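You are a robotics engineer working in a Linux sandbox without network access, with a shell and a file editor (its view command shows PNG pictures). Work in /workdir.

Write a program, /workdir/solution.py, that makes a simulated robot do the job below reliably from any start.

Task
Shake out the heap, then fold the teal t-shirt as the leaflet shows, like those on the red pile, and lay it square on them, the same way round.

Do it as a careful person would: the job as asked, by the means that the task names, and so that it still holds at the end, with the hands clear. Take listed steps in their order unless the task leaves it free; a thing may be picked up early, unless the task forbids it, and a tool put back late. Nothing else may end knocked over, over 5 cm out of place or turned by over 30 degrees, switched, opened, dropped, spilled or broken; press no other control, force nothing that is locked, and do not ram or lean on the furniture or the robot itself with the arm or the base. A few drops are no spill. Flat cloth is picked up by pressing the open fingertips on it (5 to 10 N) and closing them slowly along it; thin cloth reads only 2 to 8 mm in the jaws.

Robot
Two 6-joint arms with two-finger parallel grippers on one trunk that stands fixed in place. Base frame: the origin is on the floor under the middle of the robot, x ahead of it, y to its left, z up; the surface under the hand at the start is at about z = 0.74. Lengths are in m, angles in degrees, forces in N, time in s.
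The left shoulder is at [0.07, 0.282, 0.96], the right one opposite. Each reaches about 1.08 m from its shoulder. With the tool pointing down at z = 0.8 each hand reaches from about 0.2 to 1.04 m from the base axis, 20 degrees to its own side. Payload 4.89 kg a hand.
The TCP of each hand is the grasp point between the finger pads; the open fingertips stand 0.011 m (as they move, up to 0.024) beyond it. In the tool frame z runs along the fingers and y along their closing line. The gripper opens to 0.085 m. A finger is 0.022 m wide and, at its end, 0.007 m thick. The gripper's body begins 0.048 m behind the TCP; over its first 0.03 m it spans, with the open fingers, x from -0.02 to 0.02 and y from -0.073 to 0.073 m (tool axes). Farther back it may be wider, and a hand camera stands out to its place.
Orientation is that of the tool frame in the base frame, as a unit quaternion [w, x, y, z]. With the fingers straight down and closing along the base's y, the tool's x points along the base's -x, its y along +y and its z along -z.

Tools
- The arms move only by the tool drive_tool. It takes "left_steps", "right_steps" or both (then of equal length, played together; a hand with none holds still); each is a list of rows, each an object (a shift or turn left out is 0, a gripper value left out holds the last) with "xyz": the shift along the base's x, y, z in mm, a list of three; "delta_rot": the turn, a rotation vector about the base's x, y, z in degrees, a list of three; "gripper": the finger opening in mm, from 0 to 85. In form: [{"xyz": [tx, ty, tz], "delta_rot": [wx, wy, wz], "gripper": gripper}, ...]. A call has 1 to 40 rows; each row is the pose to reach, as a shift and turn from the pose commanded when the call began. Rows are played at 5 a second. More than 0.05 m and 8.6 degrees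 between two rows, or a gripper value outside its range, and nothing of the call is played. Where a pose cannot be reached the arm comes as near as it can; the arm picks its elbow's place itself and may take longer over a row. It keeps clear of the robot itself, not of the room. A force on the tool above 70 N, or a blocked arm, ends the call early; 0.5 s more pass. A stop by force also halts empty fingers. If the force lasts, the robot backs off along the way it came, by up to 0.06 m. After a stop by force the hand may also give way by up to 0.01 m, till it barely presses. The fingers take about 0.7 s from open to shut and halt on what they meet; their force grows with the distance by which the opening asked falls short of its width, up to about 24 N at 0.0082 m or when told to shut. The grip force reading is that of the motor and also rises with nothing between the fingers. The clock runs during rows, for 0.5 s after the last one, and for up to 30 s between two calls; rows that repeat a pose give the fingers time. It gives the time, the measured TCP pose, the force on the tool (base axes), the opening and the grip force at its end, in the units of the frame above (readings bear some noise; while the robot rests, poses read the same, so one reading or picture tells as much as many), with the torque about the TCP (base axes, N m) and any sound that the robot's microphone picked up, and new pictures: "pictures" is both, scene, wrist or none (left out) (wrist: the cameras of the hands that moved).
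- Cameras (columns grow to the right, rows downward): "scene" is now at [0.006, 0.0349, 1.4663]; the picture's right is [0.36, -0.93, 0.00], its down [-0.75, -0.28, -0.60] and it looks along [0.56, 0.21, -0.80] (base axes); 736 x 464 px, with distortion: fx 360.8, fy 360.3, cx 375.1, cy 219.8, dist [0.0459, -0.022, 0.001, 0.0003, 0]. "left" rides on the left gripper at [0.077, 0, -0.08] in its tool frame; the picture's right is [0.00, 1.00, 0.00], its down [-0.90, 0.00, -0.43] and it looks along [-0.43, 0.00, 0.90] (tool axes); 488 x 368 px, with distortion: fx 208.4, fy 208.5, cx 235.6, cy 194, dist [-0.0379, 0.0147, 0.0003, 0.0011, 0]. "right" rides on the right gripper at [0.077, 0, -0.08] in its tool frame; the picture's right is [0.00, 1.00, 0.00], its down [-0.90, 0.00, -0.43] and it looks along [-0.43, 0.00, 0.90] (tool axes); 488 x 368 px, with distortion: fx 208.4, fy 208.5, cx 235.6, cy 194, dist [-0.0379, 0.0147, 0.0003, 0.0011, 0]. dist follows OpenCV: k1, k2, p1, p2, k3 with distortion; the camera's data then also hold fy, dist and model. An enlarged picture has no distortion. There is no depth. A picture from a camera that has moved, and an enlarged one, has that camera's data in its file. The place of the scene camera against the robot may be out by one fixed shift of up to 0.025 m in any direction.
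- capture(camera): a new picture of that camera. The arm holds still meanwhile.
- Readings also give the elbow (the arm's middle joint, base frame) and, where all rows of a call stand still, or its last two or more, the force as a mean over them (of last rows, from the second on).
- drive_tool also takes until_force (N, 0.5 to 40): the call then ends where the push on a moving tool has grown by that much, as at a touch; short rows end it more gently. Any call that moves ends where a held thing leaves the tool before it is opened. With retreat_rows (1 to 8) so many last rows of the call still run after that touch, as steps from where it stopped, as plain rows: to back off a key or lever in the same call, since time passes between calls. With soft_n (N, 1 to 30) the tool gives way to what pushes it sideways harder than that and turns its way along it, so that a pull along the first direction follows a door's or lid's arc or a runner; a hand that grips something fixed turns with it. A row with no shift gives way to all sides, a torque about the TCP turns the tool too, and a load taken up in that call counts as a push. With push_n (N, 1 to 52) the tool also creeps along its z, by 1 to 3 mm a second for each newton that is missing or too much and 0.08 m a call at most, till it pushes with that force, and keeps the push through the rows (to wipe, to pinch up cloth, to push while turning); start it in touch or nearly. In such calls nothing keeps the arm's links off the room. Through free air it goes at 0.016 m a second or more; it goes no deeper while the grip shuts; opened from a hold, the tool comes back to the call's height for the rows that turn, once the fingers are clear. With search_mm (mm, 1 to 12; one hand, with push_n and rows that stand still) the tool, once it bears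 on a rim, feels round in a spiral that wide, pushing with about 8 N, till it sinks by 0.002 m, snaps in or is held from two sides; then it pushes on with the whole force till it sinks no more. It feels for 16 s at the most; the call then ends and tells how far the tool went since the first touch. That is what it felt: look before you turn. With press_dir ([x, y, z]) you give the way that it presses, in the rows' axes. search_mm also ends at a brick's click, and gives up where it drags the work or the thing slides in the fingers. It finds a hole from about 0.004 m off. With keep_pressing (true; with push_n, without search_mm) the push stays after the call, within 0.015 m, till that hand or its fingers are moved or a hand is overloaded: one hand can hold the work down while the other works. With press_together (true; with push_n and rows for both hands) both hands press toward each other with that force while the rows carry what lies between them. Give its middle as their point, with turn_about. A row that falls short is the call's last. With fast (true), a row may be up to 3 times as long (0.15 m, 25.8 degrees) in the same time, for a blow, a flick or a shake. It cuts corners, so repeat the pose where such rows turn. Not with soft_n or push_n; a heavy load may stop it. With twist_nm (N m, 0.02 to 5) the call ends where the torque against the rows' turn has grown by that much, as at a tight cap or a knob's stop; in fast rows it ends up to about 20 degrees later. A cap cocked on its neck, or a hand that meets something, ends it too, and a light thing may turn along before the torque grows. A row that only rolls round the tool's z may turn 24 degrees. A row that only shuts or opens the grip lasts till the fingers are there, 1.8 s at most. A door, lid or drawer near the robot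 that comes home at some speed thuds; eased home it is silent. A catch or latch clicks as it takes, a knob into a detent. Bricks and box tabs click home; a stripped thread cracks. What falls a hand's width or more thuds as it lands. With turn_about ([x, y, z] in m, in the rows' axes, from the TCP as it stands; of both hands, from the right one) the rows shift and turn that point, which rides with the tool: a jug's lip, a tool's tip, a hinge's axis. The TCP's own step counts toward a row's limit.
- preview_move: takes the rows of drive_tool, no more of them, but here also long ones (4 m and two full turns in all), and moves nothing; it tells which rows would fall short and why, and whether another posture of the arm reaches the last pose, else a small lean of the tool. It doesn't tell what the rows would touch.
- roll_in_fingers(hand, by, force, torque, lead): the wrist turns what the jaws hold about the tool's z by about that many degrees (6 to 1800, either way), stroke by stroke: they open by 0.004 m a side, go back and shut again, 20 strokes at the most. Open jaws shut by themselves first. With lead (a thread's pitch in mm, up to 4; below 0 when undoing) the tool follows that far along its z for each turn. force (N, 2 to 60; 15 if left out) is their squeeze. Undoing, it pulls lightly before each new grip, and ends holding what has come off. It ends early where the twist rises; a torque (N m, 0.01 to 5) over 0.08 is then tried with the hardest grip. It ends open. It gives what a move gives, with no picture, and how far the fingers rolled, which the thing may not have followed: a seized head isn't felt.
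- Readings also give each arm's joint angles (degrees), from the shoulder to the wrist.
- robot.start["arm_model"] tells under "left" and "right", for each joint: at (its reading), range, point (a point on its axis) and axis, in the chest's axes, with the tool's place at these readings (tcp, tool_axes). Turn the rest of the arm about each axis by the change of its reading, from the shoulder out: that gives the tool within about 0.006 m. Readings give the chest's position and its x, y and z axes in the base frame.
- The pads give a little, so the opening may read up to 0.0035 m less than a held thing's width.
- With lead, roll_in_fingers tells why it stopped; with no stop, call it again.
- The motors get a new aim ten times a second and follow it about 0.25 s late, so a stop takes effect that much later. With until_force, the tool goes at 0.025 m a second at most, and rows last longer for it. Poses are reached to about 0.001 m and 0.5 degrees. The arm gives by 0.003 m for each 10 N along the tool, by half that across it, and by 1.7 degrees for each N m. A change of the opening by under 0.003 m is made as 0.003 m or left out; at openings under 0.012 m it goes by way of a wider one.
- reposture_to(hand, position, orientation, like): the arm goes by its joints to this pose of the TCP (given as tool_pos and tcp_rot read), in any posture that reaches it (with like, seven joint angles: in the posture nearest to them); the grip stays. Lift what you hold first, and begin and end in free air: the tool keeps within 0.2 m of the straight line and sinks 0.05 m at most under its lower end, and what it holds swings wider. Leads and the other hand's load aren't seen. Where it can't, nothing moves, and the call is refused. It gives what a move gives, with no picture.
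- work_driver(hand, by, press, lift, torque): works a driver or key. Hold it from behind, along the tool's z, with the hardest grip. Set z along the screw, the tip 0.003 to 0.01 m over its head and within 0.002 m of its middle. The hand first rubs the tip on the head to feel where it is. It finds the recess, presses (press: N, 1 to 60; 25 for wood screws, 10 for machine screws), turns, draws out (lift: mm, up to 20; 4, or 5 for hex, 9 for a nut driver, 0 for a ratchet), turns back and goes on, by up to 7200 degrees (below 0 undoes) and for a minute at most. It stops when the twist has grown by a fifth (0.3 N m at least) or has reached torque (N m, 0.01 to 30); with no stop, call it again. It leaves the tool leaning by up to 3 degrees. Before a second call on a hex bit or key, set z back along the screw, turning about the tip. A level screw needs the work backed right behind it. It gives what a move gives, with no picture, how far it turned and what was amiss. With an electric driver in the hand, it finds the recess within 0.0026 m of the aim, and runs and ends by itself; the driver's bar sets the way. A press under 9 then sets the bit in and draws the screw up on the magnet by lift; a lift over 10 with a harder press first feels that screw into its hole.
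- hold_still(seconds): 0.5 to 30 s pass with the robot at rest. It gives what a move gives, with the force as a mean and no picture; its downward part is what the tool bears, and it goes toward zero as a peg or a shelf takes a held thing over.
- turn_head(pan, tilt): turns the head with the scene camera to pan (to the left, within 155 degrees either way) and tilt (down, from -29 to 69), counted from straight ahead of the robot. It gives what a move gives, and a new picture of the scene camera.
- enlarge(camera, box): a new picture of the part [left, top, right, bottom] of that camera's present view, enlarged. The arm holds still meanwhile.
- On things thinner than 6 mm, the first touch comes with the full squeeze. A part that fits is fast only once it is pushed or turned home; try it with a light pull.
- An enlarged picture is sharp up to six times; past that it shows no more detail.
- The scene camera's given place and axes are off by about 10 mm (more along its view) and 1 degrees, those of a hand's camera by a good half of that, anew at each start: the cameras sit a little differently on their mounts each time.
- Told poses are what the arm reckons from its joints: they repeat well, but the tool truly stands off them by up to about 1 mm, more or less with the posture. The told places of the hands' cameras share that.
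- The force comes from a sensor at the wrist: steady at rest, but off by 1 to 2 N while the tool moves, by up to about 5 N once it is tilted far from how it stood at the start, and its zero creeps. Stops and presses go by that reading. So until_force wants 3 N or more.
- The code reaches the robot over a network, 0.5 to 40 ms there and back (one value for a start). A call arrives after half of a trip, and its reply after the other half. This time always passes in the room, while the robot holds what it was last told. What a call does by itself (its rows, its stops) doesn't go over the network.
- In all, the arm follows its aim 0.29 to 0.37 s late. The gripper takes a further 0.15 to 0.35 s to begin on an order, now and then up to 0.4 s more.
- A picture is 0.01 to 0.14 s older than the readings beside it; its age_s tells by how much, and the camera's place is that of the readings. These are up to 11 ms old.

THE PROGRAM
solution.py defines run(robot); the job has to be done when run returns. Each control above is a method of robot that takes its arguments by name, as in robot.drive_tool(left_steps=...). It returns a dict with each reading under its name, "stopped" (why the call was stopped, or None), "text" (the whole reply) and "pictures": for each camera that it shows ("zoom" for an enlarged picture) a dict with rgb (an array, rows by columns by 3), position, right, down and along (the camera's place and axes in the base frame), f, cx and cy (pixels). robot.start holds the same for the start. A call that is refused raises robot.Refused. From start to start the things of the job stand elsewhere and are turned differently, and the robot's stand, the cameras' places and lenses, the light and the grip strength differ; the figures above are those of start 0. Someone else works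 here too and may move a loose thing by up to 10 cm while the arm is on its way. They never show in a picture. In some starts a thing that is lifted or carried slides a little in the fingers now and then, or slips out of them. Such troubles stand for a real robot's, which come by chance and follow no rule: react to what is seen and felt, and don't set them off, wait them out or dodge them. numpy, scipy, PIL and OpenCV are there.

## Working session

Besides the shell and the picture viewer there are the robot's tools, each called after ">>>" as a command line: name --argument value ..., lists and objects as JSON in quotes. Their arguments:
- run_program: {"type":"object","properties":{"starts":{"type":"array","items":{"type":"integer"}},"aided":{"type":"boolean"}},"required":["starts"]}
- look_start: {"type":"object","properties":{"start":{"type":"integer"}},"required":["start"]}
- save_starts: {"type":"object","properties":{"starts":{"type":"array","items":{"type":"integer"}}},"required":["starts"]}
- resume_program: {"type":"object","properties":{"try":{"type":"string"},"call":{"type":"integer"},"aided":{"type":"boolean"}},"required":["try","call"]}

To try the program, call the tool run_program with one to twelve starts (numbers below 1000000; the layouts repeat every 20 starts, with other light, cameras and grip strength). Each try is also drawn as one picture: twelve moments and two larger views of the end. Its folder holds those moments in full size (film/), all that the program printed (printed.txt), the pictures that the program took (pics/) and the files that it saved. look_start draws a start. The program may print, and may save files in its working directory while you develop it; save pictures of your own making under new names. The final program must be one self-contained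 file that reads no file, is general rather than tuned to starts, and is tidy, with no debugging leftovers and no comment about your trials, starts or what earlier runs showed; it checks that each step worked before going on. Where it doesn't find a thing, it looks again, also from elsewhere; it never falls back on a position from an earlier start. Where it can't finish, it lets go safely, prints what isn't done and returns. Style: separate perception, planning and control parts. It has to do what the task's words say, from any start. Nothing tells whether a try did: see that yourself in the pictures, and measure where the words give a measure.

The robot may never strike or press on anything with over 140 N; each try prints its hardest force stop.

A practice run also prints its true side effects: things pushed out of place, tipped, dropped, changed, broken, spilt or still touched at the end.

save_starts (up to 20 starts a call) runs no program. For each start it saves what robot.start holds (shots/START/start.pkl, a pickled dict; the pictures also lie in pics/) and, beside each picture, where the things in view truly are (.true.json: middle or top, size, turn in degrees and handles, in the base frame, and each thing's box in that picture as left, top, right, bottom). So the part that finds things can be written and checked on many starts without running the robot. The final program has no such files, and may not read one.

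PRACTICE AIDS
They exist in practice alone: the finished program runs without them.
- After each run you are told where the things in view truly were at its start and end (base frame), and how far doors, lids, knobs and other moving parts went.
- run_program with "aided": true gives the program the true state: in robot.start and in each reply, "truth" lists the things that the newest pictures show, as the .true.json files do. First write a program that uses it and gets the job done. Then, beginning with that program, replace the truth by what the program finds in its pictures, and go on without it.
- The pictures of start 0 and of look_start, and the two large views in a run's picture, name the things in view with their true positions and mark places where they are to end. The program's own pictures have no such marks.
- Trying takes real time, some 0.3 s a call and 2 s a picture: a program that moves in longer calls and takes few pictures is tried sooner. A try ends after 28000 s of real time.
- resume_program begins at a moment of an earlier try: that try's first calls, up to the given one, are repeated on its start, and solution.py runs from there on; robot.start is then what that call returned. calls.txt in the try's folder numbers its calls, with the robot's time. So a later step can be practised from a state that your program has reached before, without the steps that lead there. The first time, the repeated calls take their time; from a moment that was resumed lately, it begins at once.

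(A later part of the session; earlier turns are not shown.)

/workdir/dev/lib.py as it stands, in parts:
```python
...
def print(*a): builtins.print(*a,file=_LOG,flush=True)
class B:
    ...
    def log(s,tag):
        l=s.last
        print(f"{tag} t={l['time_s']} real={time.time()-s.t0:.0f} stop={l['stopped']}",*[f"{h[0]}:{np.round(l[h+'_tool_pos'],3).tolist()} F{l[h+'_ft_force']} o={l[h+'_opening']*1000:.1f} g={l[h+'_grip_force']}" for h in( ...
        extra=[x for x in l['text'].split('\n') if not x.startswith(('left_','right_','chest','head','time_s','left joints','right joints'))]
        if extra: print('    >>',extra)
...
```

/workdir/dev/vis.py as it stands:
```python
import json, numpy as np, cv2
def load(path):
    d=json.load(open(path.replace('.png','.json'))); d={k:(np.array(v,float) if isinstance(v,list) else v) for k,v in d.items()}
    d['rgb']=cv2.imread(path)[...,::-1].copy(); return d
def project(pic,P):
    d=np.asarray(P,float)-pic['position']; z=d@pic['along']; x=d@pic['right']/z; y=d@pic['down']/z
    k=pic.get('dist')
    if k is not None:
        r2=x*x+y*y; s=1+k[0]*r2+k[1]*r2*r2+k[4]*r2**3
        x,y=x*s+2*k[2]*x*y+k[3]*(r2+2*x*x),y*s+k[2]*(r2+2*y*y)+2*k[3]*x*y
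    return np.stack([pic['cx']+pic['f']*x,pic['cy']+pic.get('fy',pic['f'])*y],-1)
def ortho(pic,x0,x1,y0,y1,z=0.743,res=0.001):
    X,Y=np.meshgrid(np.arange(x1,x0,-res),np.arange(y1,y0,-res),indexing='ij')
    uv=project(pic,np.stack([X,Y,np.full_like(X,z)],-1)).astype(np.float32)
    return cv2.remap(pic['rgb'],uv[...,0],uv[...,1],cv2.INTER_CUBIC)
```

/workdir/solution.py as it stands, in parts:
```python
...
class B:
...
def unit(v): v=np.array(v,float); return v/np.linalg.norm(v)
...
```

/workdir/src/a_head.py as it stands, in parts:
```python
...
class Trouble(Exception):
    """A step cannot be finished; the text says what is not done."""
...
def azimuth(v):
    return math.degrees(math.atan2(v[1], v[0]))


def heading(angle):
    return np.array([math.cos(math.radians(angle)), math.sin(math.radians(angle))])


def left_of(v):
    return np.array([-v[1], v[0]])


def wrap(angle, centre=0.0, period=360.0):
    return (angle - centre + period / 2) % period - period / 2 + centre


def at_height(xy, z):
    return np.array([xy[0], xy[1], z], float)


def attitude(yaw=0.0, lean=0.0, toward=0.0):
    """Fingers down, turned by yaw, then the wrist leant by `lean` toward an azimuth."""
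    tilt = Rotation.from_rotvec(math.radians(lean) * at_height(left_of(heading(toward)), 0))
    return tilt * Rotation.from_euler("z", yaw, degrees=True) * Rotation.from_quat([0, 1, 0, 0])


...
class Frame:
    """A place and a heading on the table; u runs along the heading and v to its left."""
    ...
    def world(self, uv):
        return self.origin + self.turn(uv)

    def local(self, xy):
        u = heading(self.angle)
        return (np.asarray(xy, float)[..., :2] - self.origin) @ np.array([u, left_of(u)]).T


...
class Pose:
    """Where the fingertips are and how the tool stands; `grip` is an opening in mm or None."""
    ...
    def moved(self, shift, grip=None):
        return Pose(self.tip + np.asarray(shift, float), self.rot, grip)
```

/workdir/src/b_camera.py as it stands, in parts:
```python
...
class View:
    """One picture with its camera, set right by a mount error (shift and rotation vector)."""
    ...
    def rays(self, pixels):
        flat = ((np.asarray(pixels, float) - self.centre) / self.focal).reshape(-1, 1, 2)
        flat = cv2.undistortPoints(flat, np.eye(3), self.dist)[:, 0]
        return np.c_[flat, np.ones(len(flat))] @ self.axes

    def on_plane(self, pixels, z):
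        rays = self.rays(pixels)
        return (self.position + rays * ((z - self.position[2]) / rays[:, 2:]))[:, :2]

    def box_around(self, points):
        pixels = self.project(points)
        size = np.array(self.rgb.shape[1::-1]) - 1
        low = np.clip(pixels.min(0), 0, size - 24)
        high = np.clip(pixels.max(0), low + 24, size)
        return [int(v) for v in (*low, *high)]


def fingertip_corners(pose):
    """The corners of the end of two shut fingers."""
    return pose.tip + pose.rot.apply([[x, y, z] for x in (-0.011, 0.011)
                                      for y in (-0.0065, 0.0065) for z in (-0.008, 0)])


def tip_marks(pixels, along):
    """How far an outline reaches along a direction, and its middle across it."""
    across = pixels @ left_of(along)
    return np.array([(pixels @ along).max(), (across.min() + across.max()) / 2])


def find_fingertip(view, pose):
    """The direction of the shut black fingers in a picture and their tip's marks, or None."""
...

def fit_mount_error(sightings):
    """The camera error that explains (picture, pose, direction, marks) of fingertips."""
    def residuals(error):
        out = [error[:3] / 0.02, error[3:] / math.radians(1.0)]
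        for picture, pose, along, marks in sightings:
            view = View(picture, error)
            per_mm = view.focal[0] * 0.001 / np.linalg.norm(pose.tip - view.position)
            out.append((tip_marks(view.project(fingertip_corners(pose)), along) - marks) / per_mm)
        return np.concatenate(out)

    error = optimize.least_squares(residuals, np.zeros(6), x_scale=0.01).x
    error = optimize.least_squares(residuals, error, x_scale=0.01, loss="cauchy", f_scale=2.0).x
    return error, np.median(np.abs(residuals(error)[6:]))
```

View /workdir/v/a.png

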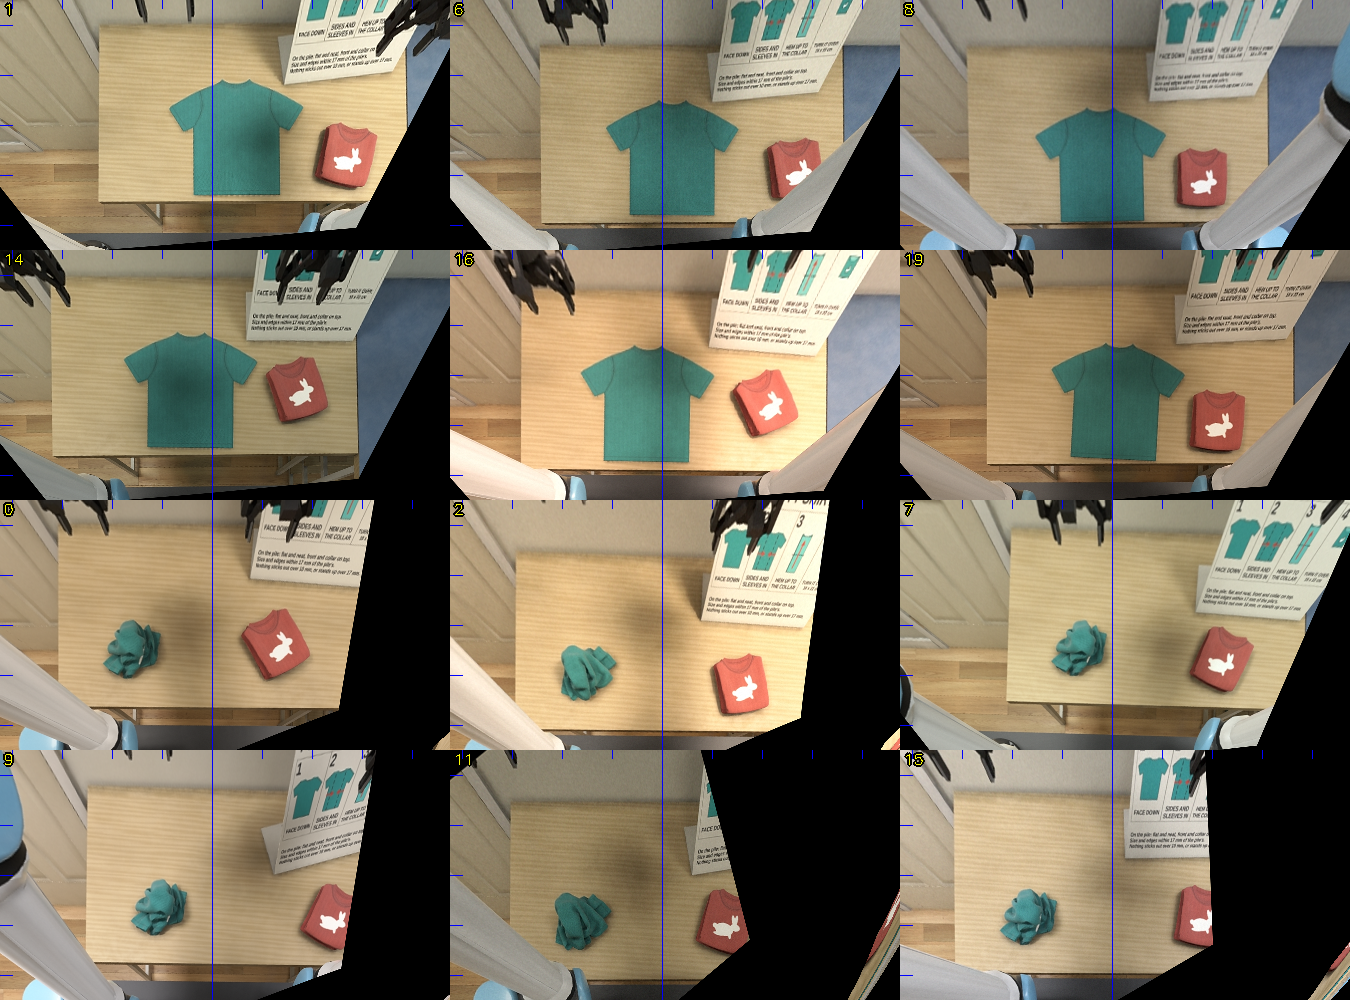

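```bash
cd /workdir; cat > src/c_perceive.py <<'E'

# ---------------------------------------------------------------- perception: things on the table

# The t-shirt's pattern: u from the hem to the collar, v to the left.
HALF_PATTERN = {"hem": (0.0, 0.166), "armpit": (0.259, 0.166), "cuff": (0.247, 0.207),
                "tip": (0.335, 0.26), "shoulder": (0.41, 0.135), "neck": (0.448, 0.055),
                "nape": (0.433, 0.025)}
FOLD_V = 0.09  # half the width of the folded shirt


def pattern(folded=()):
    """The outline's corners by (name, side), with the sides in `folded` (+1 left, -1 right) turned in."""
    def half(side):
        points = dict(HALF_PATTERN)
        if side in folded:
            points = {"hem": (0.0, FOLD_V), "armpit": (0.259, FOLD_V), "shoulder": (0.43, FOLD_V),
                      "neck": points["neck"], "nape": points["nape"]}
        return [((name, side), np.array([u, side * v])) for name, (u, v) in points.items()]

    return dict(half(-1) + half(1)[::-1])


def resample(polygon, step=0.003):
    ring = np.vstack([polygon, polygon[:1]])
    run = np.r_[0, np.cumsum(np.linalg.norm(np.diff(ring, axis=0), axis=1))]
    at = np.arange(0, run[-1], step)
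    return np.c_[np.interp(at, run, ring[:, 0]), np.interp(at, run, ring[:, 1])]


def area_of(polygon):
    return cv2.contourArea(np.asarray(polygon, np.float32))


def smooth_rgb(view):
    return [channel.astype(float) for channel in cv2.split(cv2.GaussianBlur(view.rgb, (0, 0), 0.8))]


def teal_mask(view):
    r, g, b = smooth_rgb(view)
    return (g > 1.12 * r + 3) & (b > 0.95 * r) & (b < 1.25 * g)


def red_mask(view):
    r, g, b = smooth_rgb(view)
    return (r > 1.6 * g + 4) & (b > 0.62 * g) & (r > 1.5 * b)


def blobs(view, mask, z, least_area):
    """The outlines of a mask's patches on the level plane z, largest first."""
    mask = ndimage.binary_opening(mask, iterations=1)
    contours = cv2.findContours(mask.astype(np.uint8), cv2.RETR_EXTERNAL, cv2.CHAIN_APPROX_NONE)[0]
    outlines = [view.on_plane(c[:, 0], z) for c in contours
                if len(c) > 20 and (view.rays(c[:, 0])[:, 2] < -0.15).all()]
    outlines = sorted((o for o in outlines if area_of(o) > least_area), key=area_of, reverse=True)
    return [resample(o) for o in outlines]


def print_area(view, outline, z):
    """How much white print shows inside an outline, in square metres."""
    inside = np.zeros(view.rgb.shape[:2], np.uint8)
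    cv2.fillPoly(inside, [view.project(np.c_[outline, np.full(len(outline), z)]).astype(np.int32)], 1)
    inside = ndimage.binary_erosion(inside, iterations=3)
    if not inside.any():
        return 0.0
    r, g, b = smooth_rgb(view)
    dimmest = np.minimum(np.minimum(r, g), b)
    white = inside & (dimmest > 1.8 * np.median(dimmest[inside]) + 15) & (dimmest > 0.72 * np.maximum(r, g))
    return area_of(outline) * white.sum() / inside.sum()


@dataclass
class Table:
    near: float
    far: float
    right: float
    left: float
    leaflet: np.ndarray  # outline of what the leaflet covers or hides

    def margin(self, xy):
        """How far points lie inside the table's edges."""
        x, y = np.asarray(xy, float)[..., 0], np.asarray(xy, float)[..., 1]
        return np.min([x - self.near, self.far - x, y - self.right, self.left - y], axis=0)


def find_table(view):
    """The table's edges are the first long straight steps in colour around its middle."""
    step = 0.004
    xs, ys = np.arange(0.08, 1.2, step), np.arange(-1.0, 0.9, step)
    grid = np.stack([*np.meshgrid(xs, ys, indexing="ij"), np.full((len(xs), len(ys)), TABLE_Z)], -1)
    pixels = view.project(grid).astype(np.float32)
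    top = cv2.remap(cv2.GaussianBlur(view.rgb, (0, 0), 0.7), pixels[..., 0], pixels[..., 1],
                    cv2.INTER_LINEAR, borderMode=cv2.BORDER_REPLICATE).astype(float) + 4
    tint = np.log(top[..., 0] / top[..., 2])
    colour = np.dstack([np.log(top.mean(2)), 3 * tint, 5 * np.log(top[..., 0] / top[..., 1])])
    cloth = (top[..., 1] > 1.05 * top[..., 0]) & (top[..., 1] > 0.9 * top[..., 2]) | (top[..., 0] > 1.6 * top[..., 1])
    cloth = ndimage.binary_dilation(cloth, iterations=5)

    def span(values, low, high):
        return slice(*np.searchsorted(values, [low, high]))

    def edge(axis, along, search):
        change = np.linalg.norm(np.roll(colour, 2, axis) - np.roll(colour, -2, axis), axis=2)
        change = np.ma.masked_array(change, cloth)
        change = change[:, along] if axis == 0 else change[along].T
        profile = np.ma.median(change, axis=1).filled(0)
        values = xs if axis == 0 else ys
        order = np.arange(len(values))[span(values, *sorted(search))][::1 if search[0] < search[1] else -1]
        first = np.argmax(profile[order] > 0.5 * min(profile[order].max(), 0.7))
        return values[order[first + np.argmax(profile[order[first:first + 3]])]]

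    near = edge(0, span(ys, -0.3, 0.3), (0.5, 0.1))
    far = edge(0, span(ys, 0.0, 0.35), (near + 0.45, 1.18))
    left = edge(1, span(xs, near + 0.1, far - 0.05), (0.3, 0.88))
    right = edge(1, span(xs, near + 0.1, far - 0.25), (-0.45, -0.98))
    on_table = np.zeros(tint.shape, bool)
    on_table[span(xs, near + 0.2, far - 0.02), span(ys, right + 0.02, left - 0.02)] = True
    wood = np.median(tint[on_table & ~cloth])
    pale = on_table & (tint < wood - 0.17) & (top[..., 0] > 0.92 * top[..., 1])
    labels, count = ndimage.label(ndimage.binary_opening(pale, iterations=2))
    sizes = np.bincount(labels.ravel())[1:]
    leaflet = np.zeros((0, 2))
    if count and sizes.max() * step ** 2 > 0.01:
        points = grid[labels == 1 + np.argmax(sizes)][:, :2]
        leaflet = resample(points[spatial.ConvexHull(points).vertices], 0.01)
    return Table(near, far, right, left, leaflet)


@dataclass
class Fit:
    """The pattern laid over an outline: as a whole (frame) and corner by corner."""
    frame: Frame
    corners: dict
    misfit: float  # the gap between outline and rigid pattern that 97 % of both stay under
    cover: float   # the outline's area over the pattern's


def rigid_fit(source, target):
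    a, b = source - source.mean(0), target - target.mean(0)
    angle = math.degrees(math.atan2((a[:, 0] * b[:, 1] - a[:, 1] * b[:, 0]).sum(), (a * b).sum()))
    return Frame(target.mean(0) - Frame(np.zeros(2), angle).world(source.mean(0)), angle)


def fit_pattern(outline, shape, angles):
    """Fits a pattern to an outline, trying each of the given headings."""
    corners = np.array(list(shape.values()))
    model = resample(corners)
    model_tree, outline_tree = spatial.cKDTree(model), spatial.cKDTree(outline)
    best = None
    for angle in angles:
        frame = Frame(outline.mean(0) - Frame(np.zeros(2), angle).world(model.mean(0)), angle)
        for _ in range(25):
            gap_out, to_model = model_tree.query(frame.local(outline))
            gap_in, to_outline = outline_tree.query(frame.world(model))
            gaps = np.r_[gap_out, gap_in]
            close = gaps < max(0.004, 3 * np.median(gaps))
            frame = rigid_fit(np.vstack([model[to_model], model])[close],
                              np.vstack([outline, outline[to_outline]])[close])
        score = np.minimum(gaps, 0.03).mean()
        if best is None or score < best[0]:
            best = (score, frame, np.percentile(gaps, 97))
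    _, frame, misfit = best
    bent = bend_to_outline(frame.world(corners), outline)
    return Fit(frame, dict(zip(shape, bent)), misfit, area_of(outline) / area_of(corners))


def bend_to_outline(rigid, outline):
    """Lets a polygon's corners give way until its sides lie on the outline."""
    count = len(rigid)
    following = (np.arange(count) + 1) % count
    sides = np.kron(np.eye(count)[following] - np.eye(count), np.eye(2))
    corners, rows = rigid, np.arange(len(outline))
    for reach in (0.03, 0.02, 0.012, 0.008, 0.008):
        edges = corners[following] - corners
        share = np.clip(((outline[:, None] - corners) * edges).sum(2) / (edges ** 2).sum(1), 0, 1)
        gaps = np.linalg.norm(corners + share[..., None] * edges - outline[:, None], axis=2)
        k = gaps.argmin(1)
        normals = edges[k][:, ::-1] * [1, -1] / np.linalg.norm(edges[k], axis=1)[:, None]
        weight = (gaps[rows, k] < reach)[:, None]
        data = np.zeros((len(outline), count, 2))
        data[rows, k] = normals * (1 - share[rows, k])[:, None]
        data[rows, following[k]] = normals * share[rows, k][:, None]
        matrix = np.vstack([data.reshape(len(outline), -1) * weight, 0.3 * sides, 0.02 * np.eye(2 * count)])
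        wanted = np.r_[(normals * outline * weight).sum(1), 0.3 * sides @ rigid.ravel(), 0.02 * rigid.ravel()]
        corners = np.linalg.lstsq(matrix, wanted, rcond=None)[0].reshape(-1, 2)
    return corners


@dataclass
class Box:
    """A folded shirt's rectangle; its frame lies in the middle and heads for the collar."""
    frame: Frame
    length: float
    width: float


def fit_box(outline, angle):
    """The rectangle whose sides lie on an outline's, with a heading near the given one."""
    def sides_at(trial):
        frame = Frame(outline.mean(0), trial)
        uv = frame.local(outline)
        uv_mid = (uv.min(0) + uv.max(0)) / 2
        off, half = uv - uv_mid, np.ptp(uv, axis=0) / 2
        middle = np.abs(off) < 0.7 * half
        groups = [uv[middle[:, 1] & (off[:, 0] < 0), 0], uv[middle[:, 0] & (off[:, 1] < 0), 1],
                  uv[middle[:, 0] & (off[:, 1] > 0), 1]]
        if min(len(g) for g in groups) < 3:
            return math.inf, frame, (*uv.min(0), *uv.max(0)[::-1])
        rough = sum(np.abs(g - np.median(g)).sum() for g in groups) / sum(len(g) for g in groups)
        return rough, frame, (*(np.median(g) for g in groups), np.percentile(uv[:, 0], 98))

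    _, frame, (back, right, left, front) = min((sides_at(angle + d) for d in np.arange(-25, 25.1, 0.5)),
                                               key=lambda found: found[0])
    middle = frame.world([(back + front) / 2, (right + left) / 2])
    return Box(Frame(middle, frame.angle), front - back, left - right)


def collar_heading(outline):
    """Of a folded shirt's four sides, the collar's is the one that is scalloped."""
    angle = cv2.minAreaRect(outline.astype(np.float32))[2]

    def scallop(trial):
        uv = Frame(outline.mean(0), trial).local(outline)
        uv = uv - (uv.min(0) + uv.max(0)) / 2
        front = uv[uv[:, 0] > 0]
        return front[:, 0].max() - np.median(front[np.abs(front[:, 1]) < 0.025, 0]) + 0.2 * np.ptp(uv[:, 0])

    return wrap(max((angle + 90 * k for k in range(4)), key=scallop))

E
cat > dev/t1.py <<'E'
import sys,glob,pickle; sys.path.insert(0,'dev')
exec(''.join(open(f).read() for f in sorted(glob.glob('src/[abc]_*.py'))))
from vis import load
for s in range(20):
    f=glob.glob(f'runs/005_start{s}/pics/001_scene.png') or [f'shots/{s}/pics/000_scene.png']
    v=View(load(f[0])); T=find_table(v); tr=json.load(open(f'shots/{s}/pics/000_scene.true.json'))['things'] if (json:=__import__('json')) else 0
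    lf=[t for t in tr if 'leaflet' in t['name']][0]
    o=[b for b in blobs(v,teal_mask(v),0.743,0.005) if T.margin(b.mean(0))>0.05]
    ft=fit_pattern(o[0],pattern(),range(0,360,30)); rb=blobs(v,red_mask(v),0.775,0.005)
    print(s,np.round([T.near,T.far-T.near,T.left,T.left-T.right],3),'leaf',T.leaflet.min(0).round(2),T.leaflet.max(0).round(2),np.round([lf['centre'][0]-.097,lf['centre'][1]+.21],2),len(o),'fit %.1f %.4f %.2f'%(ft.frame.angle,ft.misfit,ft.cover),'print %.4f'%print_area(v,o[0],0.743),[(round(area_of(b),3),round(collar_heading(b)),round(print_area(v,b,0.775),4)) for b in rb],[t['yaw']+90 for t in tr if 'red' in t['name']][:1])
E
python3 dev/t1.py
```

```text
0 [0.276 0.728 0.62  1.16 ] leaf [ 0.76 -0.52] [ 0.98 -0.15] [ 0.72 -0.15] 1 fit 11.2 0.1709 0.20 print 0.0001 [(0.042, 29, np.float64(0.0054))] [30.0]
1 [0.296 0.708 0.456 0.912] leaf [ 0.77 -0.44] [ 0.98 -0.26] [ 0.77 -0.26] 1 fit 0.5 0.0087 1.04 print 0.0000 [(0.041, -14, np.float64(0.0052))] [-13.0]
2 [0.184 0.696 0.588 1.16 ] leaf [ 0.59 -0.55] [ 0.86 -0.16] [ 0.63 -0.19] 1 fit -18.9 0.1592 0.21 print 0.0000 [(0.037, 10, np.float64(0.0047))] [11.0]
3 [0.184 0.712 0.588 1.228] leaf [ 0.66 -0.62] [ 0.87 -0.16] [ 0.67 -0.18] 1 fit 0.4 0.0111 1.05 print 0.0000 [(0.039, -3, np.float64(0.0053))] [-4.0]
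4 [0.24  0.688 0.62  1.204] leaf [ 0.7  -0.56] [ 0.9  -0.08] [ 0.72 -0.1 ] 1 fit -17.3 0.1548 0.22 print 0.0000 [(0.038, 31, np.float64(0.005))] [31.0]
5 [0.22  0.72  0.632 1.332] leaf [ 0.68 -0.67] [ 0.92 -0.12] [ 0.67 -0.13] 1 fit -1.2 0.0106 1.03 print 0.0000 [(0.04, 2, np.float64(0.0053))] [3.0]
6 [0.216 0.704 0.492 0.948] leaf [ 0.7  -0.44] [ 0.9  -0.18] [ 0.69 -0.22] 1 fit -0.2 0.0091 1.02 print 0.0000 [(0.025, -175, np.float64(0.0))] [6.0]
7 [0.284 0.696 0.416 0.868] leaf [ 0.65 -0.43] [ 0.9  -0.33] [ 0.66 -0.31] 1 fit 17.4 0.1733 0.19 print 0.0000 [(0.036, -26, np.float64(0.0049))] [-23.0]
8 [0.216 0.7   0.58  1.192] leaf [ 0.7  -0.59] [ 0.89 -0.14] [ 0.68 -0.16] 1 fit 1.0 0.0059 1.00 print 0.0000 [(0.036, -1, np.float64(0.0052))] [-1.0]
9 [0.244 0.704 0.504 0.956] leaf [ 0.61 -0.43] [ 0.92 -0.2 ] [ 0.66 -0.21] 1 fit 13.5 0.1728 0.19 print 0.0000 [(0.032, -118, np.float64(0.0048))] [-27.0]
10 [0.212 0.684 0.564 1.192] leaf [ 0.68 -0.61] [ 0.87 -0.17] [ 0.67 -0.19] 1 fit 1.5 0.0077 0.98 print 0.0000 [(0.037, -5, np.float64(0.0048))] [-5.0]
11 [0.188 0.704 0.612 1.064] leaf [ 0.6  -0.43] [ 0.87 -0.09] [ 0.63 -0.09] 1 fit -19.1 0.1536 0.23 print 0.0000 [(0.034, -18, np.float64(0.0051))] [-18.0]
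12 [0.216 0.696 0.536 1.008] leaf [ 0.69 -0.45] [ 0.89 -0.19] [ 0.67 -0.18] 1 fit 0.3 0.0101 1.01 print 0.0000 [(0.04, -2, np.float64(0.0051))] [-1.0]
13 [0.22  0.708 0.624 1.22 ] leaf [ 0.74 -0.58] [ 0.9  -0.08] [ 0.7 -0.1] 1 fit 1.3 0.0086 1.04 print 0.0000 [(0.039, 20, np.float64(0.0052))] [20.0]
14 [0.284 0.708 0.648 1.224] leaf [ 0.74 -0.56] [ 0.97 -0.14] [ 0.74 -0.16] 1 fit -0.6 0.0105 1.03 print 0.0000 [(0.039, 17, np.float64(0.0051))] [17.0]
15 [0.212 0.716 0.636 1.092] leaf [ 0.67 -0.44] [ 0.9  -0.04] [ 0.65 -0.06] 1 fit 12.1 0.1708 0.20 print 0.0001 [(0.022, 170, np.float64(0.0))] [-9.0]
16 [0.224 0.716 0.568 1.224] leaf [ 0.68 -0.64] [ 0.92 -0.19] [ 0.66 -0.19] 1 fit -0.8 0.0101 1.02 print 0.0000 [(0.04, 23, np.float64(0.0046))] [25.0]
17 [0.248 0.724 0.6   1.232] leaf [ 0.76 -0.61] [ 0.95 -0.16] [ 0.74 -0.14] 1 fit 0.2 0.0105 1.05 print 0.0000 [(0.041, 28, np.float64(0.0053))] [30.0]
18 [0.192 0.736 0.572 1.256] leaf [ 0.7  -0.66] [ 0.9  -0.19] [ 0.69 -0.17] 1 fit 18.5 0.1698 0.20 print 0.0000 [(0.042, -17, np.float64(0.0054))] [-16.0]
19 [0.252 0.704 0.504 0.956] leaf [ 0.73 -0.43] [ 0.93 -0.25] [ 0.72 -0.24] 1 fit -3.2 0.0103 1.02 print 0.0000 [(0.041, -5, np.float64(0.0049))] [-4.0]
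```

```bash
cd /workdir; python3 - <<'E'
s=open('src/c_perceive.py').read()
s=s.replace("    right: float\n    left: float\n    leaflet","    left: float\n    leaflet")
s=s.replace("np.min([x - self.near, self.far - x, y - self.right, self.left - y], axis=0)","np.min([x - self.near, self.far - x, self.left - y], axis=0)")
s=s.replace("    right = edge(1, span(xs, near + 0.1, far - 0.25), (-0.45, -0.98))\n","")
s=s.replace("span(ys, right + 0.02, left - 0.02)] = True","span(ys, -0.6, left - 0.02)] = True")
s=s.replace("Table(near, far, right, left, leaflet)","Table(near, far, left, leaflet)")
s=s.replace("""    sizes = np.bincount(labels.ravel())[1:]
    leaflet""","""    sizes = np.bincount(labels[xs > near + 0.45].ravel(), minlength=count + 1)[1:]
    leaflet""")
s=s.replace("""The table's edges are the first long straight steps in colour around its middle.""","""The table's near, far and left edges are the first long straight steps in colour.""")
open('src/c_perceive.py','w').write(s)
E
cat > src/e_control.py <<'E'

# ---------------------------------------------------------------- control

class Arms:
    """Moves the two hands through poses given in the base frame."""

    def __init__(self, robot):
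        self.robot = robot
        self.reading = robot.start

    def pose(self, hand):
        w, x, y, z = self.reading[hand + "_tcp_rot"]
        rot = Rotation.from_quat([x, y, z, w])
        return Pose(np.array(self.reading[hand + "_tool_pos"]) + rot.apply([0, 0, TIP]), rot)

    def opening(self, hand):
        return self.reading[hand + "_opening"] * 1000

    def holds(self, hand):
        return 0.6 < self.opening(hand) < 30

    def _steps(self, tracks):
        steps = {}
        for hand, track in tracks.items():
            now, rows = self.pose(hand), []
            for pose in track:
                rows.append({"xyz": ((pose.tcp - now.tcp) * 1000).tolist(),
                             "delta_rot": (pose.rot * now.rot.inv()).as_rotvec(degrees=True).tolist()})
                if pose.grip is not None:
                    rows[-1]["gripper"] = float(pose.grip)
            steps[hand + "_steps"] = rows
        return steps

    def play(self, tracks, **options):
        """Plays one pose a row; False if the robot stopped early."""
        for first in range(0, len(next(iter(tracks.values()))), 40):
            part = {hand: track[first:first + 40] for hand, track in tracks.items()}
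            self.reading = self.robot.drive_tool(**self._steps(part), **options)
            if self.reading["stopped"]:
                return False
        return True

    def tracks(self, ways, stride, twist):
        """Rows that lead the hands together through their waypoints in even steps."""
        now = {hand: self.pose(hand) for hand in ways}
        tracks = {hand: [] for hand in ways}
        for goals in zip(*ways.values()):
            goals = dict(zip(ways, goals))
            turns = {hand: (goals[hand].rot * now[hand].rot.inv()).as_rotvec() for hand in ways}
            count = max(1, *(math.ceil(max(np.linalg.norm(goals[hand].tcp - now[hand].tcp) / stride,
                                           math.degrees(np.linalg.norm(turns[hand])) / twist) - 1e-6)
                             for hand in ways))
            for hand, goal in goals.items():
                for share in np.arange(1, count + 1) / count:
                    tracks[hand].append(Pose(now[hand].tip + share * (goal.tip - now[hand].tip),
                                             Rotation.from_rotvec(share * turns[hand]) * now[hand].rot, goal.grip))
            now = goals
        return tracks

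    def move(self, ways, speed=0.2):
        """Goes through waypoints at about `speed` m/s; True if the last ones were reached."""
        ways = {hand: way if isinstance(way, list) else [way] for hand, way in ways.items()}
        fast = speed > 0.225
        tracks = self.tracks(ways, speed / 5, 20.0 if fast else 8.0)
        return self.play(tracks, fast=fast) and all(self.is_at(hand, way[-1]) for hand, way in ways.items())

    def is_at(self, hand, goal):
        now = self.pose(hand)
        return np.linalg.norm(now.tip - goal.tip) < 0.012 and (now.rot * goal.rot.inv()).magnitude() < 0.1

    def pinch(self, widths, force):
        """Presses the open fingertips on the cloth and shuts them along it."""
        tracks = {hand: [replace(self.pose(hand), grip=grip) for grip in (width, width, 0)]
                  for hand, width in widths.items()}
        self.play(tracks, push_n=force, press_dir=[0, 0, -1])
        return all(self.holds(hand) for hand in widths)

    def set_grip(self, hands, opening):
        self.play({hand: [replace(self.pose(hand), grip=opening)] for hand in hands})


class Eyes:
    """The head camera, calibrated on the robot's own fingertips."""

    def __init__(self, robot):
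        self.robot = robot
        self.error = np.zeros(6)
        self.wide = None

    def aim(self, pan, tilt):
        self.wide = self.robot.turn_head(pan=pan, tilt=tilt)["pictures"]["scene"]

    def whole(self):
        return View(self.robot.capture(camera="scene")["pictures"]["scene"], self.error)

    def around(self, points):
        box = View(self.wide, self.error).box_around(points)
        return View(self.robot.enlarge(camera="scene", box=box)["pictures"]["zoom"], self.error)

    def near(self, centre, radius, z=TABLE_Z):
        return self.around([at_height(np.asarray(centre)[:2] + radius * heading(a), z) for a in range(0, 360, 45)])

    def calibrate(self, arms):
        sightings = []
        for spots in SHOW_FINGERS:
            poses = {hand: showing_pose(hand, np.array(spot), self.wide["position"]) for hand, spot in zip(HANDS, spots)}
            arms.move(poses, speed=0.6)
            arms.set_grip(HANDS, 0)
            for hand in HANDS:
                pose = arms.pose(hand)
                view = self.around(pose.tip + 0.07 * np.vstack([np.eye(3), -np.eye(3)]))
                found = find_fingertip(view, pose)
                if found:
                    sightings.append((view.picture, pose, *found))
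        if len(sightings) < 3:
            raise Trouble("the head camera does not see the fingertips")
        self.error = fit_mount_error(sightings)

E
python3 - <<'E'
s=open('/workdir/src/b_camera.py').read()
i=s.index('def fit_mount_error')
s=s[:i]+'''def fit_mount_error(sightings):
    """The camera error that explains (picture, pose, direction, marks) of fingertips."""
    def misses(error, chosen):
        out = []
        for picture, pose, along, marks in chosen:
            view = View(picture, error)
            per_mm = view.focal[0] * 0.001 / np.linalg.norm(pose.tip - view.position)
            out.append((tip_marks(view.project(fingertip_corners(pose)), along) - marks) / per_mm)
        return np.ravel(out)

    def solve(chosen):
        return optimize.least_squares(
            lambda error: np.r_[error[:3] / 0.02, error[3:] / math.radians(1.0), misses(error, chosen)],
            np.zeros(6), x_scale=0.01)

    best = solve(sightings)
    while len(sightings) > 3 and np.abs(misses(best.x, sightings)).max() > 1.5:
        subsets = [sightings[:k] + sightings[k + 1:] for k in range(len(sightings))]
        best, sightings = min(((solve(subset), subset) for subset in subsets), key=lambda found: found[0].cost)
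    return best.x

'''
open('/workdir/src/b_camera.py','w').write(s)
E
cat > src/d_plan.py <<'E'

# ---------------------------------------------------------------- planning

SIDE = {"left": 1, "right": -1}
ARM_BASE = {hand: np.array([0.06, 0.42 * side]) for hand, side in SIDE.items()}
REST = {"left": Pose(np.array([0.42, 0.56, 1.08]), attitude()),
        "right": Pose(np.array([0.40, -0.52, 1.08]), attitude())}
SHOW_FINGERS = [((0.62, 0.36, 0.91), (0.38, -0.30, 0.91)), ((0.38, 0.34, 0.91), (0.36, -0.08, 0.91)),
                ((0.56, 0.34, 1.12), (0.64, 0.02, 0.91))]


def other(hand):
    return HANDS[1 - HANDS.index(hand)]


def showing_pose(hand, spot, eye):
    """Shut fingers at a spot, turned so that the head camera sees their tips from the side."""
    ray = spot - eye
    steep = math.degrees(math.atan2(np.hypot(*ray[:2]), -ray[2]))
    return Pose(spot, attitude(azimuth(ray) - 90 * SIDE[hand], max(0.0, 60 - steep), azimuth(ray)), 0)


def jaw_yaw(hand, spot, closing, prefer=None):
    """The yaw that shuts the jaws along `closing`, with the hand camera toward the arm's base."""
    return wrap(azimuth(closing) - 90, azimuth(spot[:2] - ARM_BASE[hand]) if prefer is None else prefer, 180)


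@dataclass
class Grasp:
    """A pinch at the cloth's edge: a point of the edge, the way out of the cloth, and the jaws."""
    edge: np.ndarray
    outward: np.ndarray
    width: float = 0.030
    rim: float = 0.006  # cloth left under the outer fingertip
    yaw: float = 0.0

    @property
    def spot(self):
        return self.edge - self.outward * (self.rim + self.width / 2)

    @property
    def held(self):
        """The point of the cloth that comes under the inner fingertip."""
        return self.edge - self.outward * (self.rim + self.width)

    def pose(self, z):
        return Pose(at_height(self.spot, z), attitude(self.yaw), self.width * 1000)


FOLD_ARC = [(0.15, 0.30, 0.0), (0.35, 0.62, 0.2), (0.5, 0.75, 0.45), (0.7, 0.60, 0.7), (0.88, 0.30, 0.9), (1.0, 0.0, 1.0)]


def fold_way(grasp, across, flap, travel, lean, height):
    """Carries a pinched flap over its fold line; the jaws turn to the mirror image of their line."""
    mirrored = grasp.outward - 2 * (grasp.outward @ across) * across
    turn = wrap(azimuth(mirrored) - azimuth(grasp.outward), 0, 180)
    return [Pose(at_height(grasp.spot + across * travel * share, TABLE_Z + rise * flap + height * share),
                 attitude(grasp.yaw + turn * share, lean * tilt, azimuth(mirrored)), 0)
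            for share, rise, tilt in FOLD_ARC]


def release_way(pose, onward, opening):
    """Opens a little and strokes on over the tab that was held, so that it falls flat."""
    return [pose.moved([0, 0, 0], opening), pose.moved(at_height(0.02 * onward, 0.006), opening),
            pose.moved(at_height(0.045 * onward, 0.016), opening), pose.moved(at_height(0.045 * onward, 0.07), opening)]

E
cat > dev/hook.py <<'E'

# ---- development only: logging
import time as _time, builtins as _b
_LOG=open('log.txt','w'); _T0=_time.time()
def log(*a):
    np.set_printoptions(precision=3,suppress=True,linewidth=200)
    _b.print(*a,file=_LOG,flush=True)
class Spy:
    def __init__(s,r): s._r=r; s.start=r.start; s.Refused=r.Refused; s.truth=r.start.get('truth'); s.n=0
    def __getattr__(s,name):
        f=getattr(s._r,name)
        def call(**kw):
            r=f(**kw); s.n+=1
            if r.get('truth'): s.truth=r['truth']
            if 'left_tool_pos' in r:
                extra=[x[:230] for x in r['text'].split('\n') if not x.startswith(('left_','right_','chest','head','time_s','left joints','right joints'))]
                log(f"  #{s.n} {name[:5]} t={r['time_s']} r={_time.time()-_T0:.0f}",*[f"{h[0]}{np.round(r[h+'_tool_pos'],3).tolist()} F{r[h+'_ft_force']} o{r[h+'_opening']*1000:.1f} g{r[h+'_grip_force']}" for h in HANDS if h+'_steps' in kw],*(['>>']+extra if extra else []))
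            elif name=='preview_move': log(f'  #{s.n} preview',r['text'][:400].replace('\n',' | '))
            else:
                t=s.teal() if r.get('truth') else None
                log(f'  #{s.n} {name}',*([ 'TRUE',t['own_corners'],t['neck'],'top',t['top_z'],'open',t['lies_open'],'box',t['corners']] if t else []))
            return r
        return call
    def teal(s):
        for t in s.truth or []:
            if t['name'].startswith('teal'): return t
def layout(robot):
    L={(598,325):0,(552,99):1,(652,221):2,(608,203):3,(617,401):4,(693,371):5,(608,176):6,(550,109):7,(667,254):8,(650,169):9,(560,287):10,(610,412):11,(647,336):12,(642,334):13,(590,388):14,(520,313):15,(541,282):16,(655,368):17,(517,215):18,(592,251):19}
    p=np.array(robot.start['left_tool_pos'][:2])*1000
    return L[min(L,key=lambda k:np.linalg.norm(p-k))]
_NS=[0]
def snap(tag,view,centre=None,half=0.3,z=0.745,marks=(),lines=()):
    _NS[0]+=1
    if centre is None: im=view.rgb[...,::-1].copy()
    else:
        res=2*half/480; X,Y=np.meshgrid(centre[0]+half-np.arange(480)*res,centre[1]+half-np.arange(480)*res,indexing='ij')
        uv=view.project(np.stack([X,Y,np.full_like(X,z)],-1)).astype(np.float32)
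        im=cv2.remap(view.rgb,uv[...,0],uv[...,1],cv2.INTER_CUBIC)[...,::-1].copy()
        px=lambda p:np.round((np.array(centre[:2])+half-np.asarray(p)[...,:2])[...,::-1]/res).astype(np.int32)
        for m in marks: cv2.circle(im,tuple(int(v) for v in px(m)),3,(0,0,255),1)
        for l in lines: cv2.polylines(im,[px(l)],True,(255,0,255),1)
    cv2.imwrite(f's{_NS[0]:02d}_{tag}.jpg',im,[cv2.IMWRITE_JPEG_QUALITY,93])
E
cat > dev/e4.py <<'E'
import pickle
class X:
    def __init__(s,robot):
        s.r=robot; s.arms=Arms(robot); s.eyes=Eyes(robot)
        s.eyes.aim(3,50); s.eyes.calibrate(s.arms); log('cal',s.eyes.error*1000); s.rest()
        v=s.eyes.whole(); s.table=find_table(v); s.c=s.teal(v).mean(0)
        s.pile0=blobs(v,red_mask(v),0.77,0.005)[0]
    def rest(s,hands=HANDS): s.arms.move({h:REST[h] for h in hands},speed=0.65)
    def teal(s,v,z=0.743): return [b for b in blobs(v,teal_mask(v),z,0.003) if s.table.margin(b.mean(0))>0.0 and (not len(s.table.leaflet) or cv2.pointPolygonTest(s.table.leaflet.astype(np.float32),tuple(b.mean(0)),False)<0)][0]
    def look(s,tag,rad=0.3,z=0.743):
        s.v=s.eyes.near(s.c,rad); o=s.teal(s.v,z); s.c=(o.min(0)+o.max(0))/2; snap(tag,s.v,s.c,rad,z); return o
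    def grab(s,G,force=7,h0=0.005,hover=0.07):
        s.arms.move({h:g.pose(TABLE_Z+hover) for h,g in G.items()},speed=0.5)
        s.arms.move({h:g.pose(TABLE_Z+h0) for h,g in G.items()},speed=0.15)
        ok=s.arms.pinch({h:g.width*1000 for h,g in G.items()},force); log('pinch',ok,[s.arms.opening(h) for h in G]); return ok
    def side(s,fit,side,V):
        F=fit.frame; C=fit.corners; across=F.turn([0,-side])
        cuff=C['tip',side]-C['cuff',side]; n=unit(left_of(cuff))*side
        gs=Grasp(C['cuff',side]+0.62*cuff,n); e=unit(C['armpit',side]-C['hem',side]); gh=Grasp(C['hem',side]+0.016*e,left_of(e)*side)
        far,near=('left','right') if side>0 else ('right','left')
        G={far:gs,near:gh}
        for h,g in G.items(): g.yaw=jaw_yaw(h,g.spot,g.outward,0)
        s.grab(G); W={}
        for h,g in G.items():
            flap=abs(F.local(g.held)[1])-FOLD_V
            W[h]=fold_way(g,across,flap,2*flap-(0.014 if h==far else 0.006),30 if h==far else 15,0.02)
        s.arms.move(W,speed=0.16)
        s.arms.move({h:release_way(s.arms.pose(h),across,22) for h in G},speed=0.15); s.rest()
    def hem(s,fit,V):
        F=fit.frame; C=fit.corners; u=F.turn([1,0]); G={}
        e=C['hem',1]-C['hem',-1]; mid=(C['hem',1]+C['hem',-1])/2
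        for h in HANDS: G[h]=Grasp(mid+unit(e)*SIDE[h]*V['hv'],-u,V['hw'],V['hrim'],F.angle-90*SIDE[h])
        s.grab(G,force=V['hF'],h0=0.007); W={}
        for h,g in G.items():
            flap=0.215-F.local(g.held)[0]; W[h]=fold_way(g,u,flap,2*flap-0.004,V['hlean'],0.03)
        s.arms.move(W,speed=0.18)
        s.arms.move({h:release_way(s.arms.pose(h),u,26) for h in G},speed=0.15); s.rest()
    def pile(s):
        c=s.pile0.mean(0); out=[]
        for yaw in(-80,100):
            R=attitude(yaw,14,yaw); cam=at_height(c,1.13); tip=cam-R.apply([0.077,0,-0.08-TIP])
            s.arms.move({'right':[Pose(tip,attitude(10),85),Pose(tip,R,85)] if yaw>0 else Pose(tip,R,85)},speed=0.6)
            v=View(s.r.capture(camera='right')['pictures']['right']); o=blobs(v,red_mask(v),0.772,0.01)[0]; b=fit_box(o,collar_heading(o)); out.append(b); snap('pile',v,c,0.2,0.772); log('pile',b)
        s.arms.move({'right':Pose(tip,attitude(10))},speed=0.6)
        return Box(Frame((out[0].frame.origin+out[1].frame.origin)/2,(out[0].frame.angle+out[1].frame.angle)/2),0.229,0.189)
    def flip(s,B,P,V):
        F=B.frame; A=s.arms; w=V['fw']; Z=0.782
        if V['flip']=='side':
            out=F.turn([0,-1]); edge=F.world([V['fu'],-B.width/2]); span=B.width; yaw=F.angle; yaw1=P.frame.angle; go=P.frame.turn([0,1]); end=P.frame.world([V['fu'],span/2])
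        else:
            out=F.turn([-1,0]); edge=F.world([-B.length/2,0]); span=B.length; yaw=F.angle+90; yaw1=P.frame.angle-90; go=P.frame.turn([-1,0]); end=P.frame.world([-span/2,0])
        g=Grasp(edge,out,w,V['frim'],yaw)
        if V.get('scoop'):
            ln=V['scoop']; R=attitude(yaw,ln,azimuth(out)); up=at_height(-out*math.cos(math.radians(ln)),math.sin(math.radians(ln)))
            low=lambda d,o,z=0.007*math.sin(math.radians(ln)):Pose(at_height(edge-out*d,TABLE_Z+z)+up*o/2000,R,o)
            A.move({'right':low(-0.012,60,0.07)},speed=0.5); A.move({'right':low(-0.012,60,0.014)},speed=0.15)
            A.play({'right':[low(-0.012,60,-0.004)]},until_force=3)
            z0=A.pose('right').tip[2]-up[2]*0.03-TABLE_Z+0.0005; log('z0',z0)
            A.play({'right':[low(d,60,z0) for d in np.linspace(0,0.03,4)]}); snap('scoop',View(s.r.capture(camera='right')['pictures']['right']))
            A.play({'right':[Pose(low(0.03,o0,z0).tip,R,o) for o0,o in((60,40),(40,40),(40,20),(20,20),(20,0),(10,0))]}); tab=0.015
        else:
            s.grab({'right':g},force=V['fF'],h0=0.012,hover=0.09); tab=w*0.75+g.rim
        snap('held',View(s.r.capture(camera='right')['pictures']['right']))
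        p=A.pose('right').tip[:2]; L=span-tab
        A.move({'right':[Pose(at_height(p-out*L*f,TABLE_Z+L*z),attitude(yaw),0) for f,z in((0.1,0.35),(0.35,0.7),(0.7,1.0),(0.8,1.45))]},speed=0.2)
        snap('hang',s.eyes.near(A.pose('right').tip,0.2,0.87))
        stop=end-go*tab; top=stop-go*(L+0.01)
        mid=(A.pose('right').tip[:2]+top)/2
        A.move({'right':[Pose(at_height(mid,Z+L+0.05),attitude((yaw+yaw1)/2)),Pose(at_height(top,Z+L+0.04),attitude(yaw1))]},speed=0.22)
        snap('hang',s.eyes.near(top,0.2,0.87))
        way=[Pose(at_height(top+go*(L+0.01)*f,Z+0.022*f+L*z),attitude(yaw1,V['flean']*t,azimuth(go))) for f,z,t in((0,1.02,0),(0.15,0.92,0.2),(0.45,0.72,0.5),(0.75,0.42,0.8),(1,0,1))]
        A.move({'right':way},speed=0.14)
        A.move({'right':release_way(A.pose('right'),go,40)},speed=0.12)
        c=P.frame.origin; R=attitude(0,14,0); A.move({'right':[A.pose('right').moved([0,0,0.1]),Pose(at_height(c,1.13)-R.apply([0.077,0,-0.08-TIP]),R,85)]},speed=0.5)
        v=View(s.r.capture(camera='right')['pictures']['right']); snap('end',v,c,0.18,0.79); s.rest(); snap('end',s.eyes.near(c,0.2))
    def twist(s,B):
        A=s.arms; c=B.frame.origin
        A.move({'right':[Pose(at_height(c,0.83),attitude(-45),85)]},speed=0.5); A.move({'right':Pose(at_height(c,0.742),attitude(-45),85)},speed=0.15)
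        p=A.pose('right'); A.play({'right':[Pose(p.tip,attitude(-45+a),85) for a in np.arange(0,181,8)]},push_n=4)
        A.move({'right':[A.pose('right').moved([0,0,0.1]),Pose(at_height(c,0.95),attitude(45))]},speed=0.4); s.rest(); s.look('twist',0.2,0.75)
    def flat(s,V):
        P=s.pile(); s.rest()
        fit=fit_pattern(s.look('flat'),pattern(),[0])
        for side,done in((1,(1,)),(-1,(1,-1))):
            s.side(fit,side,V); fit=fit_pattern(s.look('side'),pattern(done),[fit.frame.angle])
            log('fit',fit.frame,fit.misfit,{k:fit.frame.local(p) for k,p in fit.corners.items() if k[0] in('hem','armpit','shoulder','neck')})
        s.hem(fit,V); B=fit_box(s.look('hem',0.3,0.75),fit.frame.angle); B=fit_box(s.look('packet',0.18,0.75),fit.frame.angle); log('box',B)
        if V['flip']=='twist': s.twist(B)
        else: s.flip(B,P,V)
    # ---- heap
    def far_end(s,o,p,hand):
        tip=o[np.argmax(np.linalg.norm(o-p,axis=1))]; ring=o[np.linalg.norm(o-tip,axis=1)<0.04]
        out=unit(tip-ring.mean(0)); g=Grasp(tip,out,0.036,0.008); g.yaw=jaw_yaw(hand,g.spot,out); log('far',tip,np.linalg.norm(tip-p)); return g
    def drag(s,hand,length,first=False):
        A=s.arms; T=s.table; x=T.near+0.25; yr=s.pile0[:,1].max()+0.08; yl=T.left-0.07
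        a,b=(yr,yl) if hand=='left' else (yl,yr); d=np.sign(b-a); p=A.pose(hand); R=attitude(0)
        top=Pose(np.array([x,a+d*0.06,TABLE_Z+length+0.06]),R,0)
        A.move({hand:[Pose(at_height(0.5*(p.tip[:2]+top.tip[:2]),TABLE_Z+0.6*length),R,0),top]},speed=0.35)
        A.play({hand:[top.moved([0,0,z]) for z in(0.06,-0.02,0.06,-0.02,0.06,0,0)]},fast=True)
        snap('hang',s.eyes.around([top.tip+[0,.2,0.05],top.tip-[0,.2,length+.05]]))
        A.move({hand:[Pose(np.array([x,a+d*0.08,TABLE_Z+length*0.9]),R),Pose(np.array([x,a+(b-a)*0.55,TABLE_Z+length*0.4]),R),Pose(np.array([x,b,TABLE_Z+0.03]),R)]},speed=0.3)
        s.c=np.array([x,(a+b)/2])
    def heap(s,V):
        A=s.arms; o=s.look('heap',0.2,0.76); c=o.mean(0)
        if V['first']=='top':
            A.move({'left':Pose(at_height(c,0.88),attitude(0),50)},speed=0.5); A.move({'left':Pose(at_height(c,0.785),attitude(0),50)},speed=0.2); A.set_grip(['left'],0); L=0.36
        else:
            o=s.look('heap',0.2,0.745); s.grab({'left':s.far_end(o,c,'left')},hover=0.13); L=0.52
        hand='left'
        for k in range(2):
            s.drag(hand,L); o=s.look('laid',0.42); h2=other(hand); L=0.56
            s.grab({h2:s.far_end(o,A.pose(hand).tip[:2],h2)},hover=0.1)
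            if k==0:
                A.set_grip([hand],50); A.move({hand:[A.pose(hand).moved([0,0,0.15]),REST[hand]]},speed=0.5); hand=h2
        T=s.table; yc=(A.pose('left').tip[1]+A.pose('right').tip[1])/2
        two=lambda x,z,w:{h:Pose(np.array([x,yc+SIDE[h]*w/2,z]),attitude(0),0) for h in HANDS}
        A.move(two(T.near+0.33,1.13,0.40),speed=0.3)
        for w in(0.44,0.47,0.5,0.52):
            A.move(two(T.near+0.33,1.13,w),speed=0.1); r=s.r.hold_still(seconds=0.5); log('span',w,r['left_ft_force'],r['right_ft_force'])
            if r['right_ft_force'][1]-r['left_ft_force'][1]>4: break
        snap('diag',s.eyes.around([[T.near+0.33,yc+.33,1.16],[T.near+0.33,yc-.33,.74]]))
        W=[two(T.near+0.42,1.13,w),two(T.near+0.40,1.02,w),two(T.near+0.2,0.86,w),two(T.near+0.06,0.77,w)]
        A.move({h:[k[h] for k in W] for h in HANDS},speed=0.3)
        A.set_grip(HANDS,40); A.move({h:[A.pose(h).moved([0,0,0.12]),REST[h]] for h in HANDS},speed=0.5); s.c=np.array([T.near+0.25,yc]); s.look('diaglaid',0.38)
BASE=dict(hv=0.058,hw=0.036,hrim=0.006,hF=8,hlean=25,flip='side',fw=0.055,frim=0.008,fF=10,fu=0.0,flean=35,first='top')
VAR={3:{},5:dict(flip='end',hw=0.044),10:dict(fw=0.04,hw=0.03),12:dict(scoop=45,hv=0.068),13:dict(flip='twist',hlean=10),16:dict(fw=0.07,frim=0.0,fu=0.02,hw=0.044),17:dict(flip='end',fw=0.045),19:dict(scoop=30,hw=0.04,hrim=0.0),
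     0:{},2:{},7:dict(first='edge'),11:dict(first='edge')}
def run(robot):
    robot=Spy(robot); k=layout(robot); V=dict(BASE,**VAR[k]); log(k,VAR[k]); x=X(robot)
    x.heap(V) if k in(0,2,4,7,9,11,15,18) else x.flat(V)
E
cat src/[a-e]_*.py dev/hook.py dev/e4.py > solution.py; python3 -m py_compile solution.py
```

```text
(no output)
```

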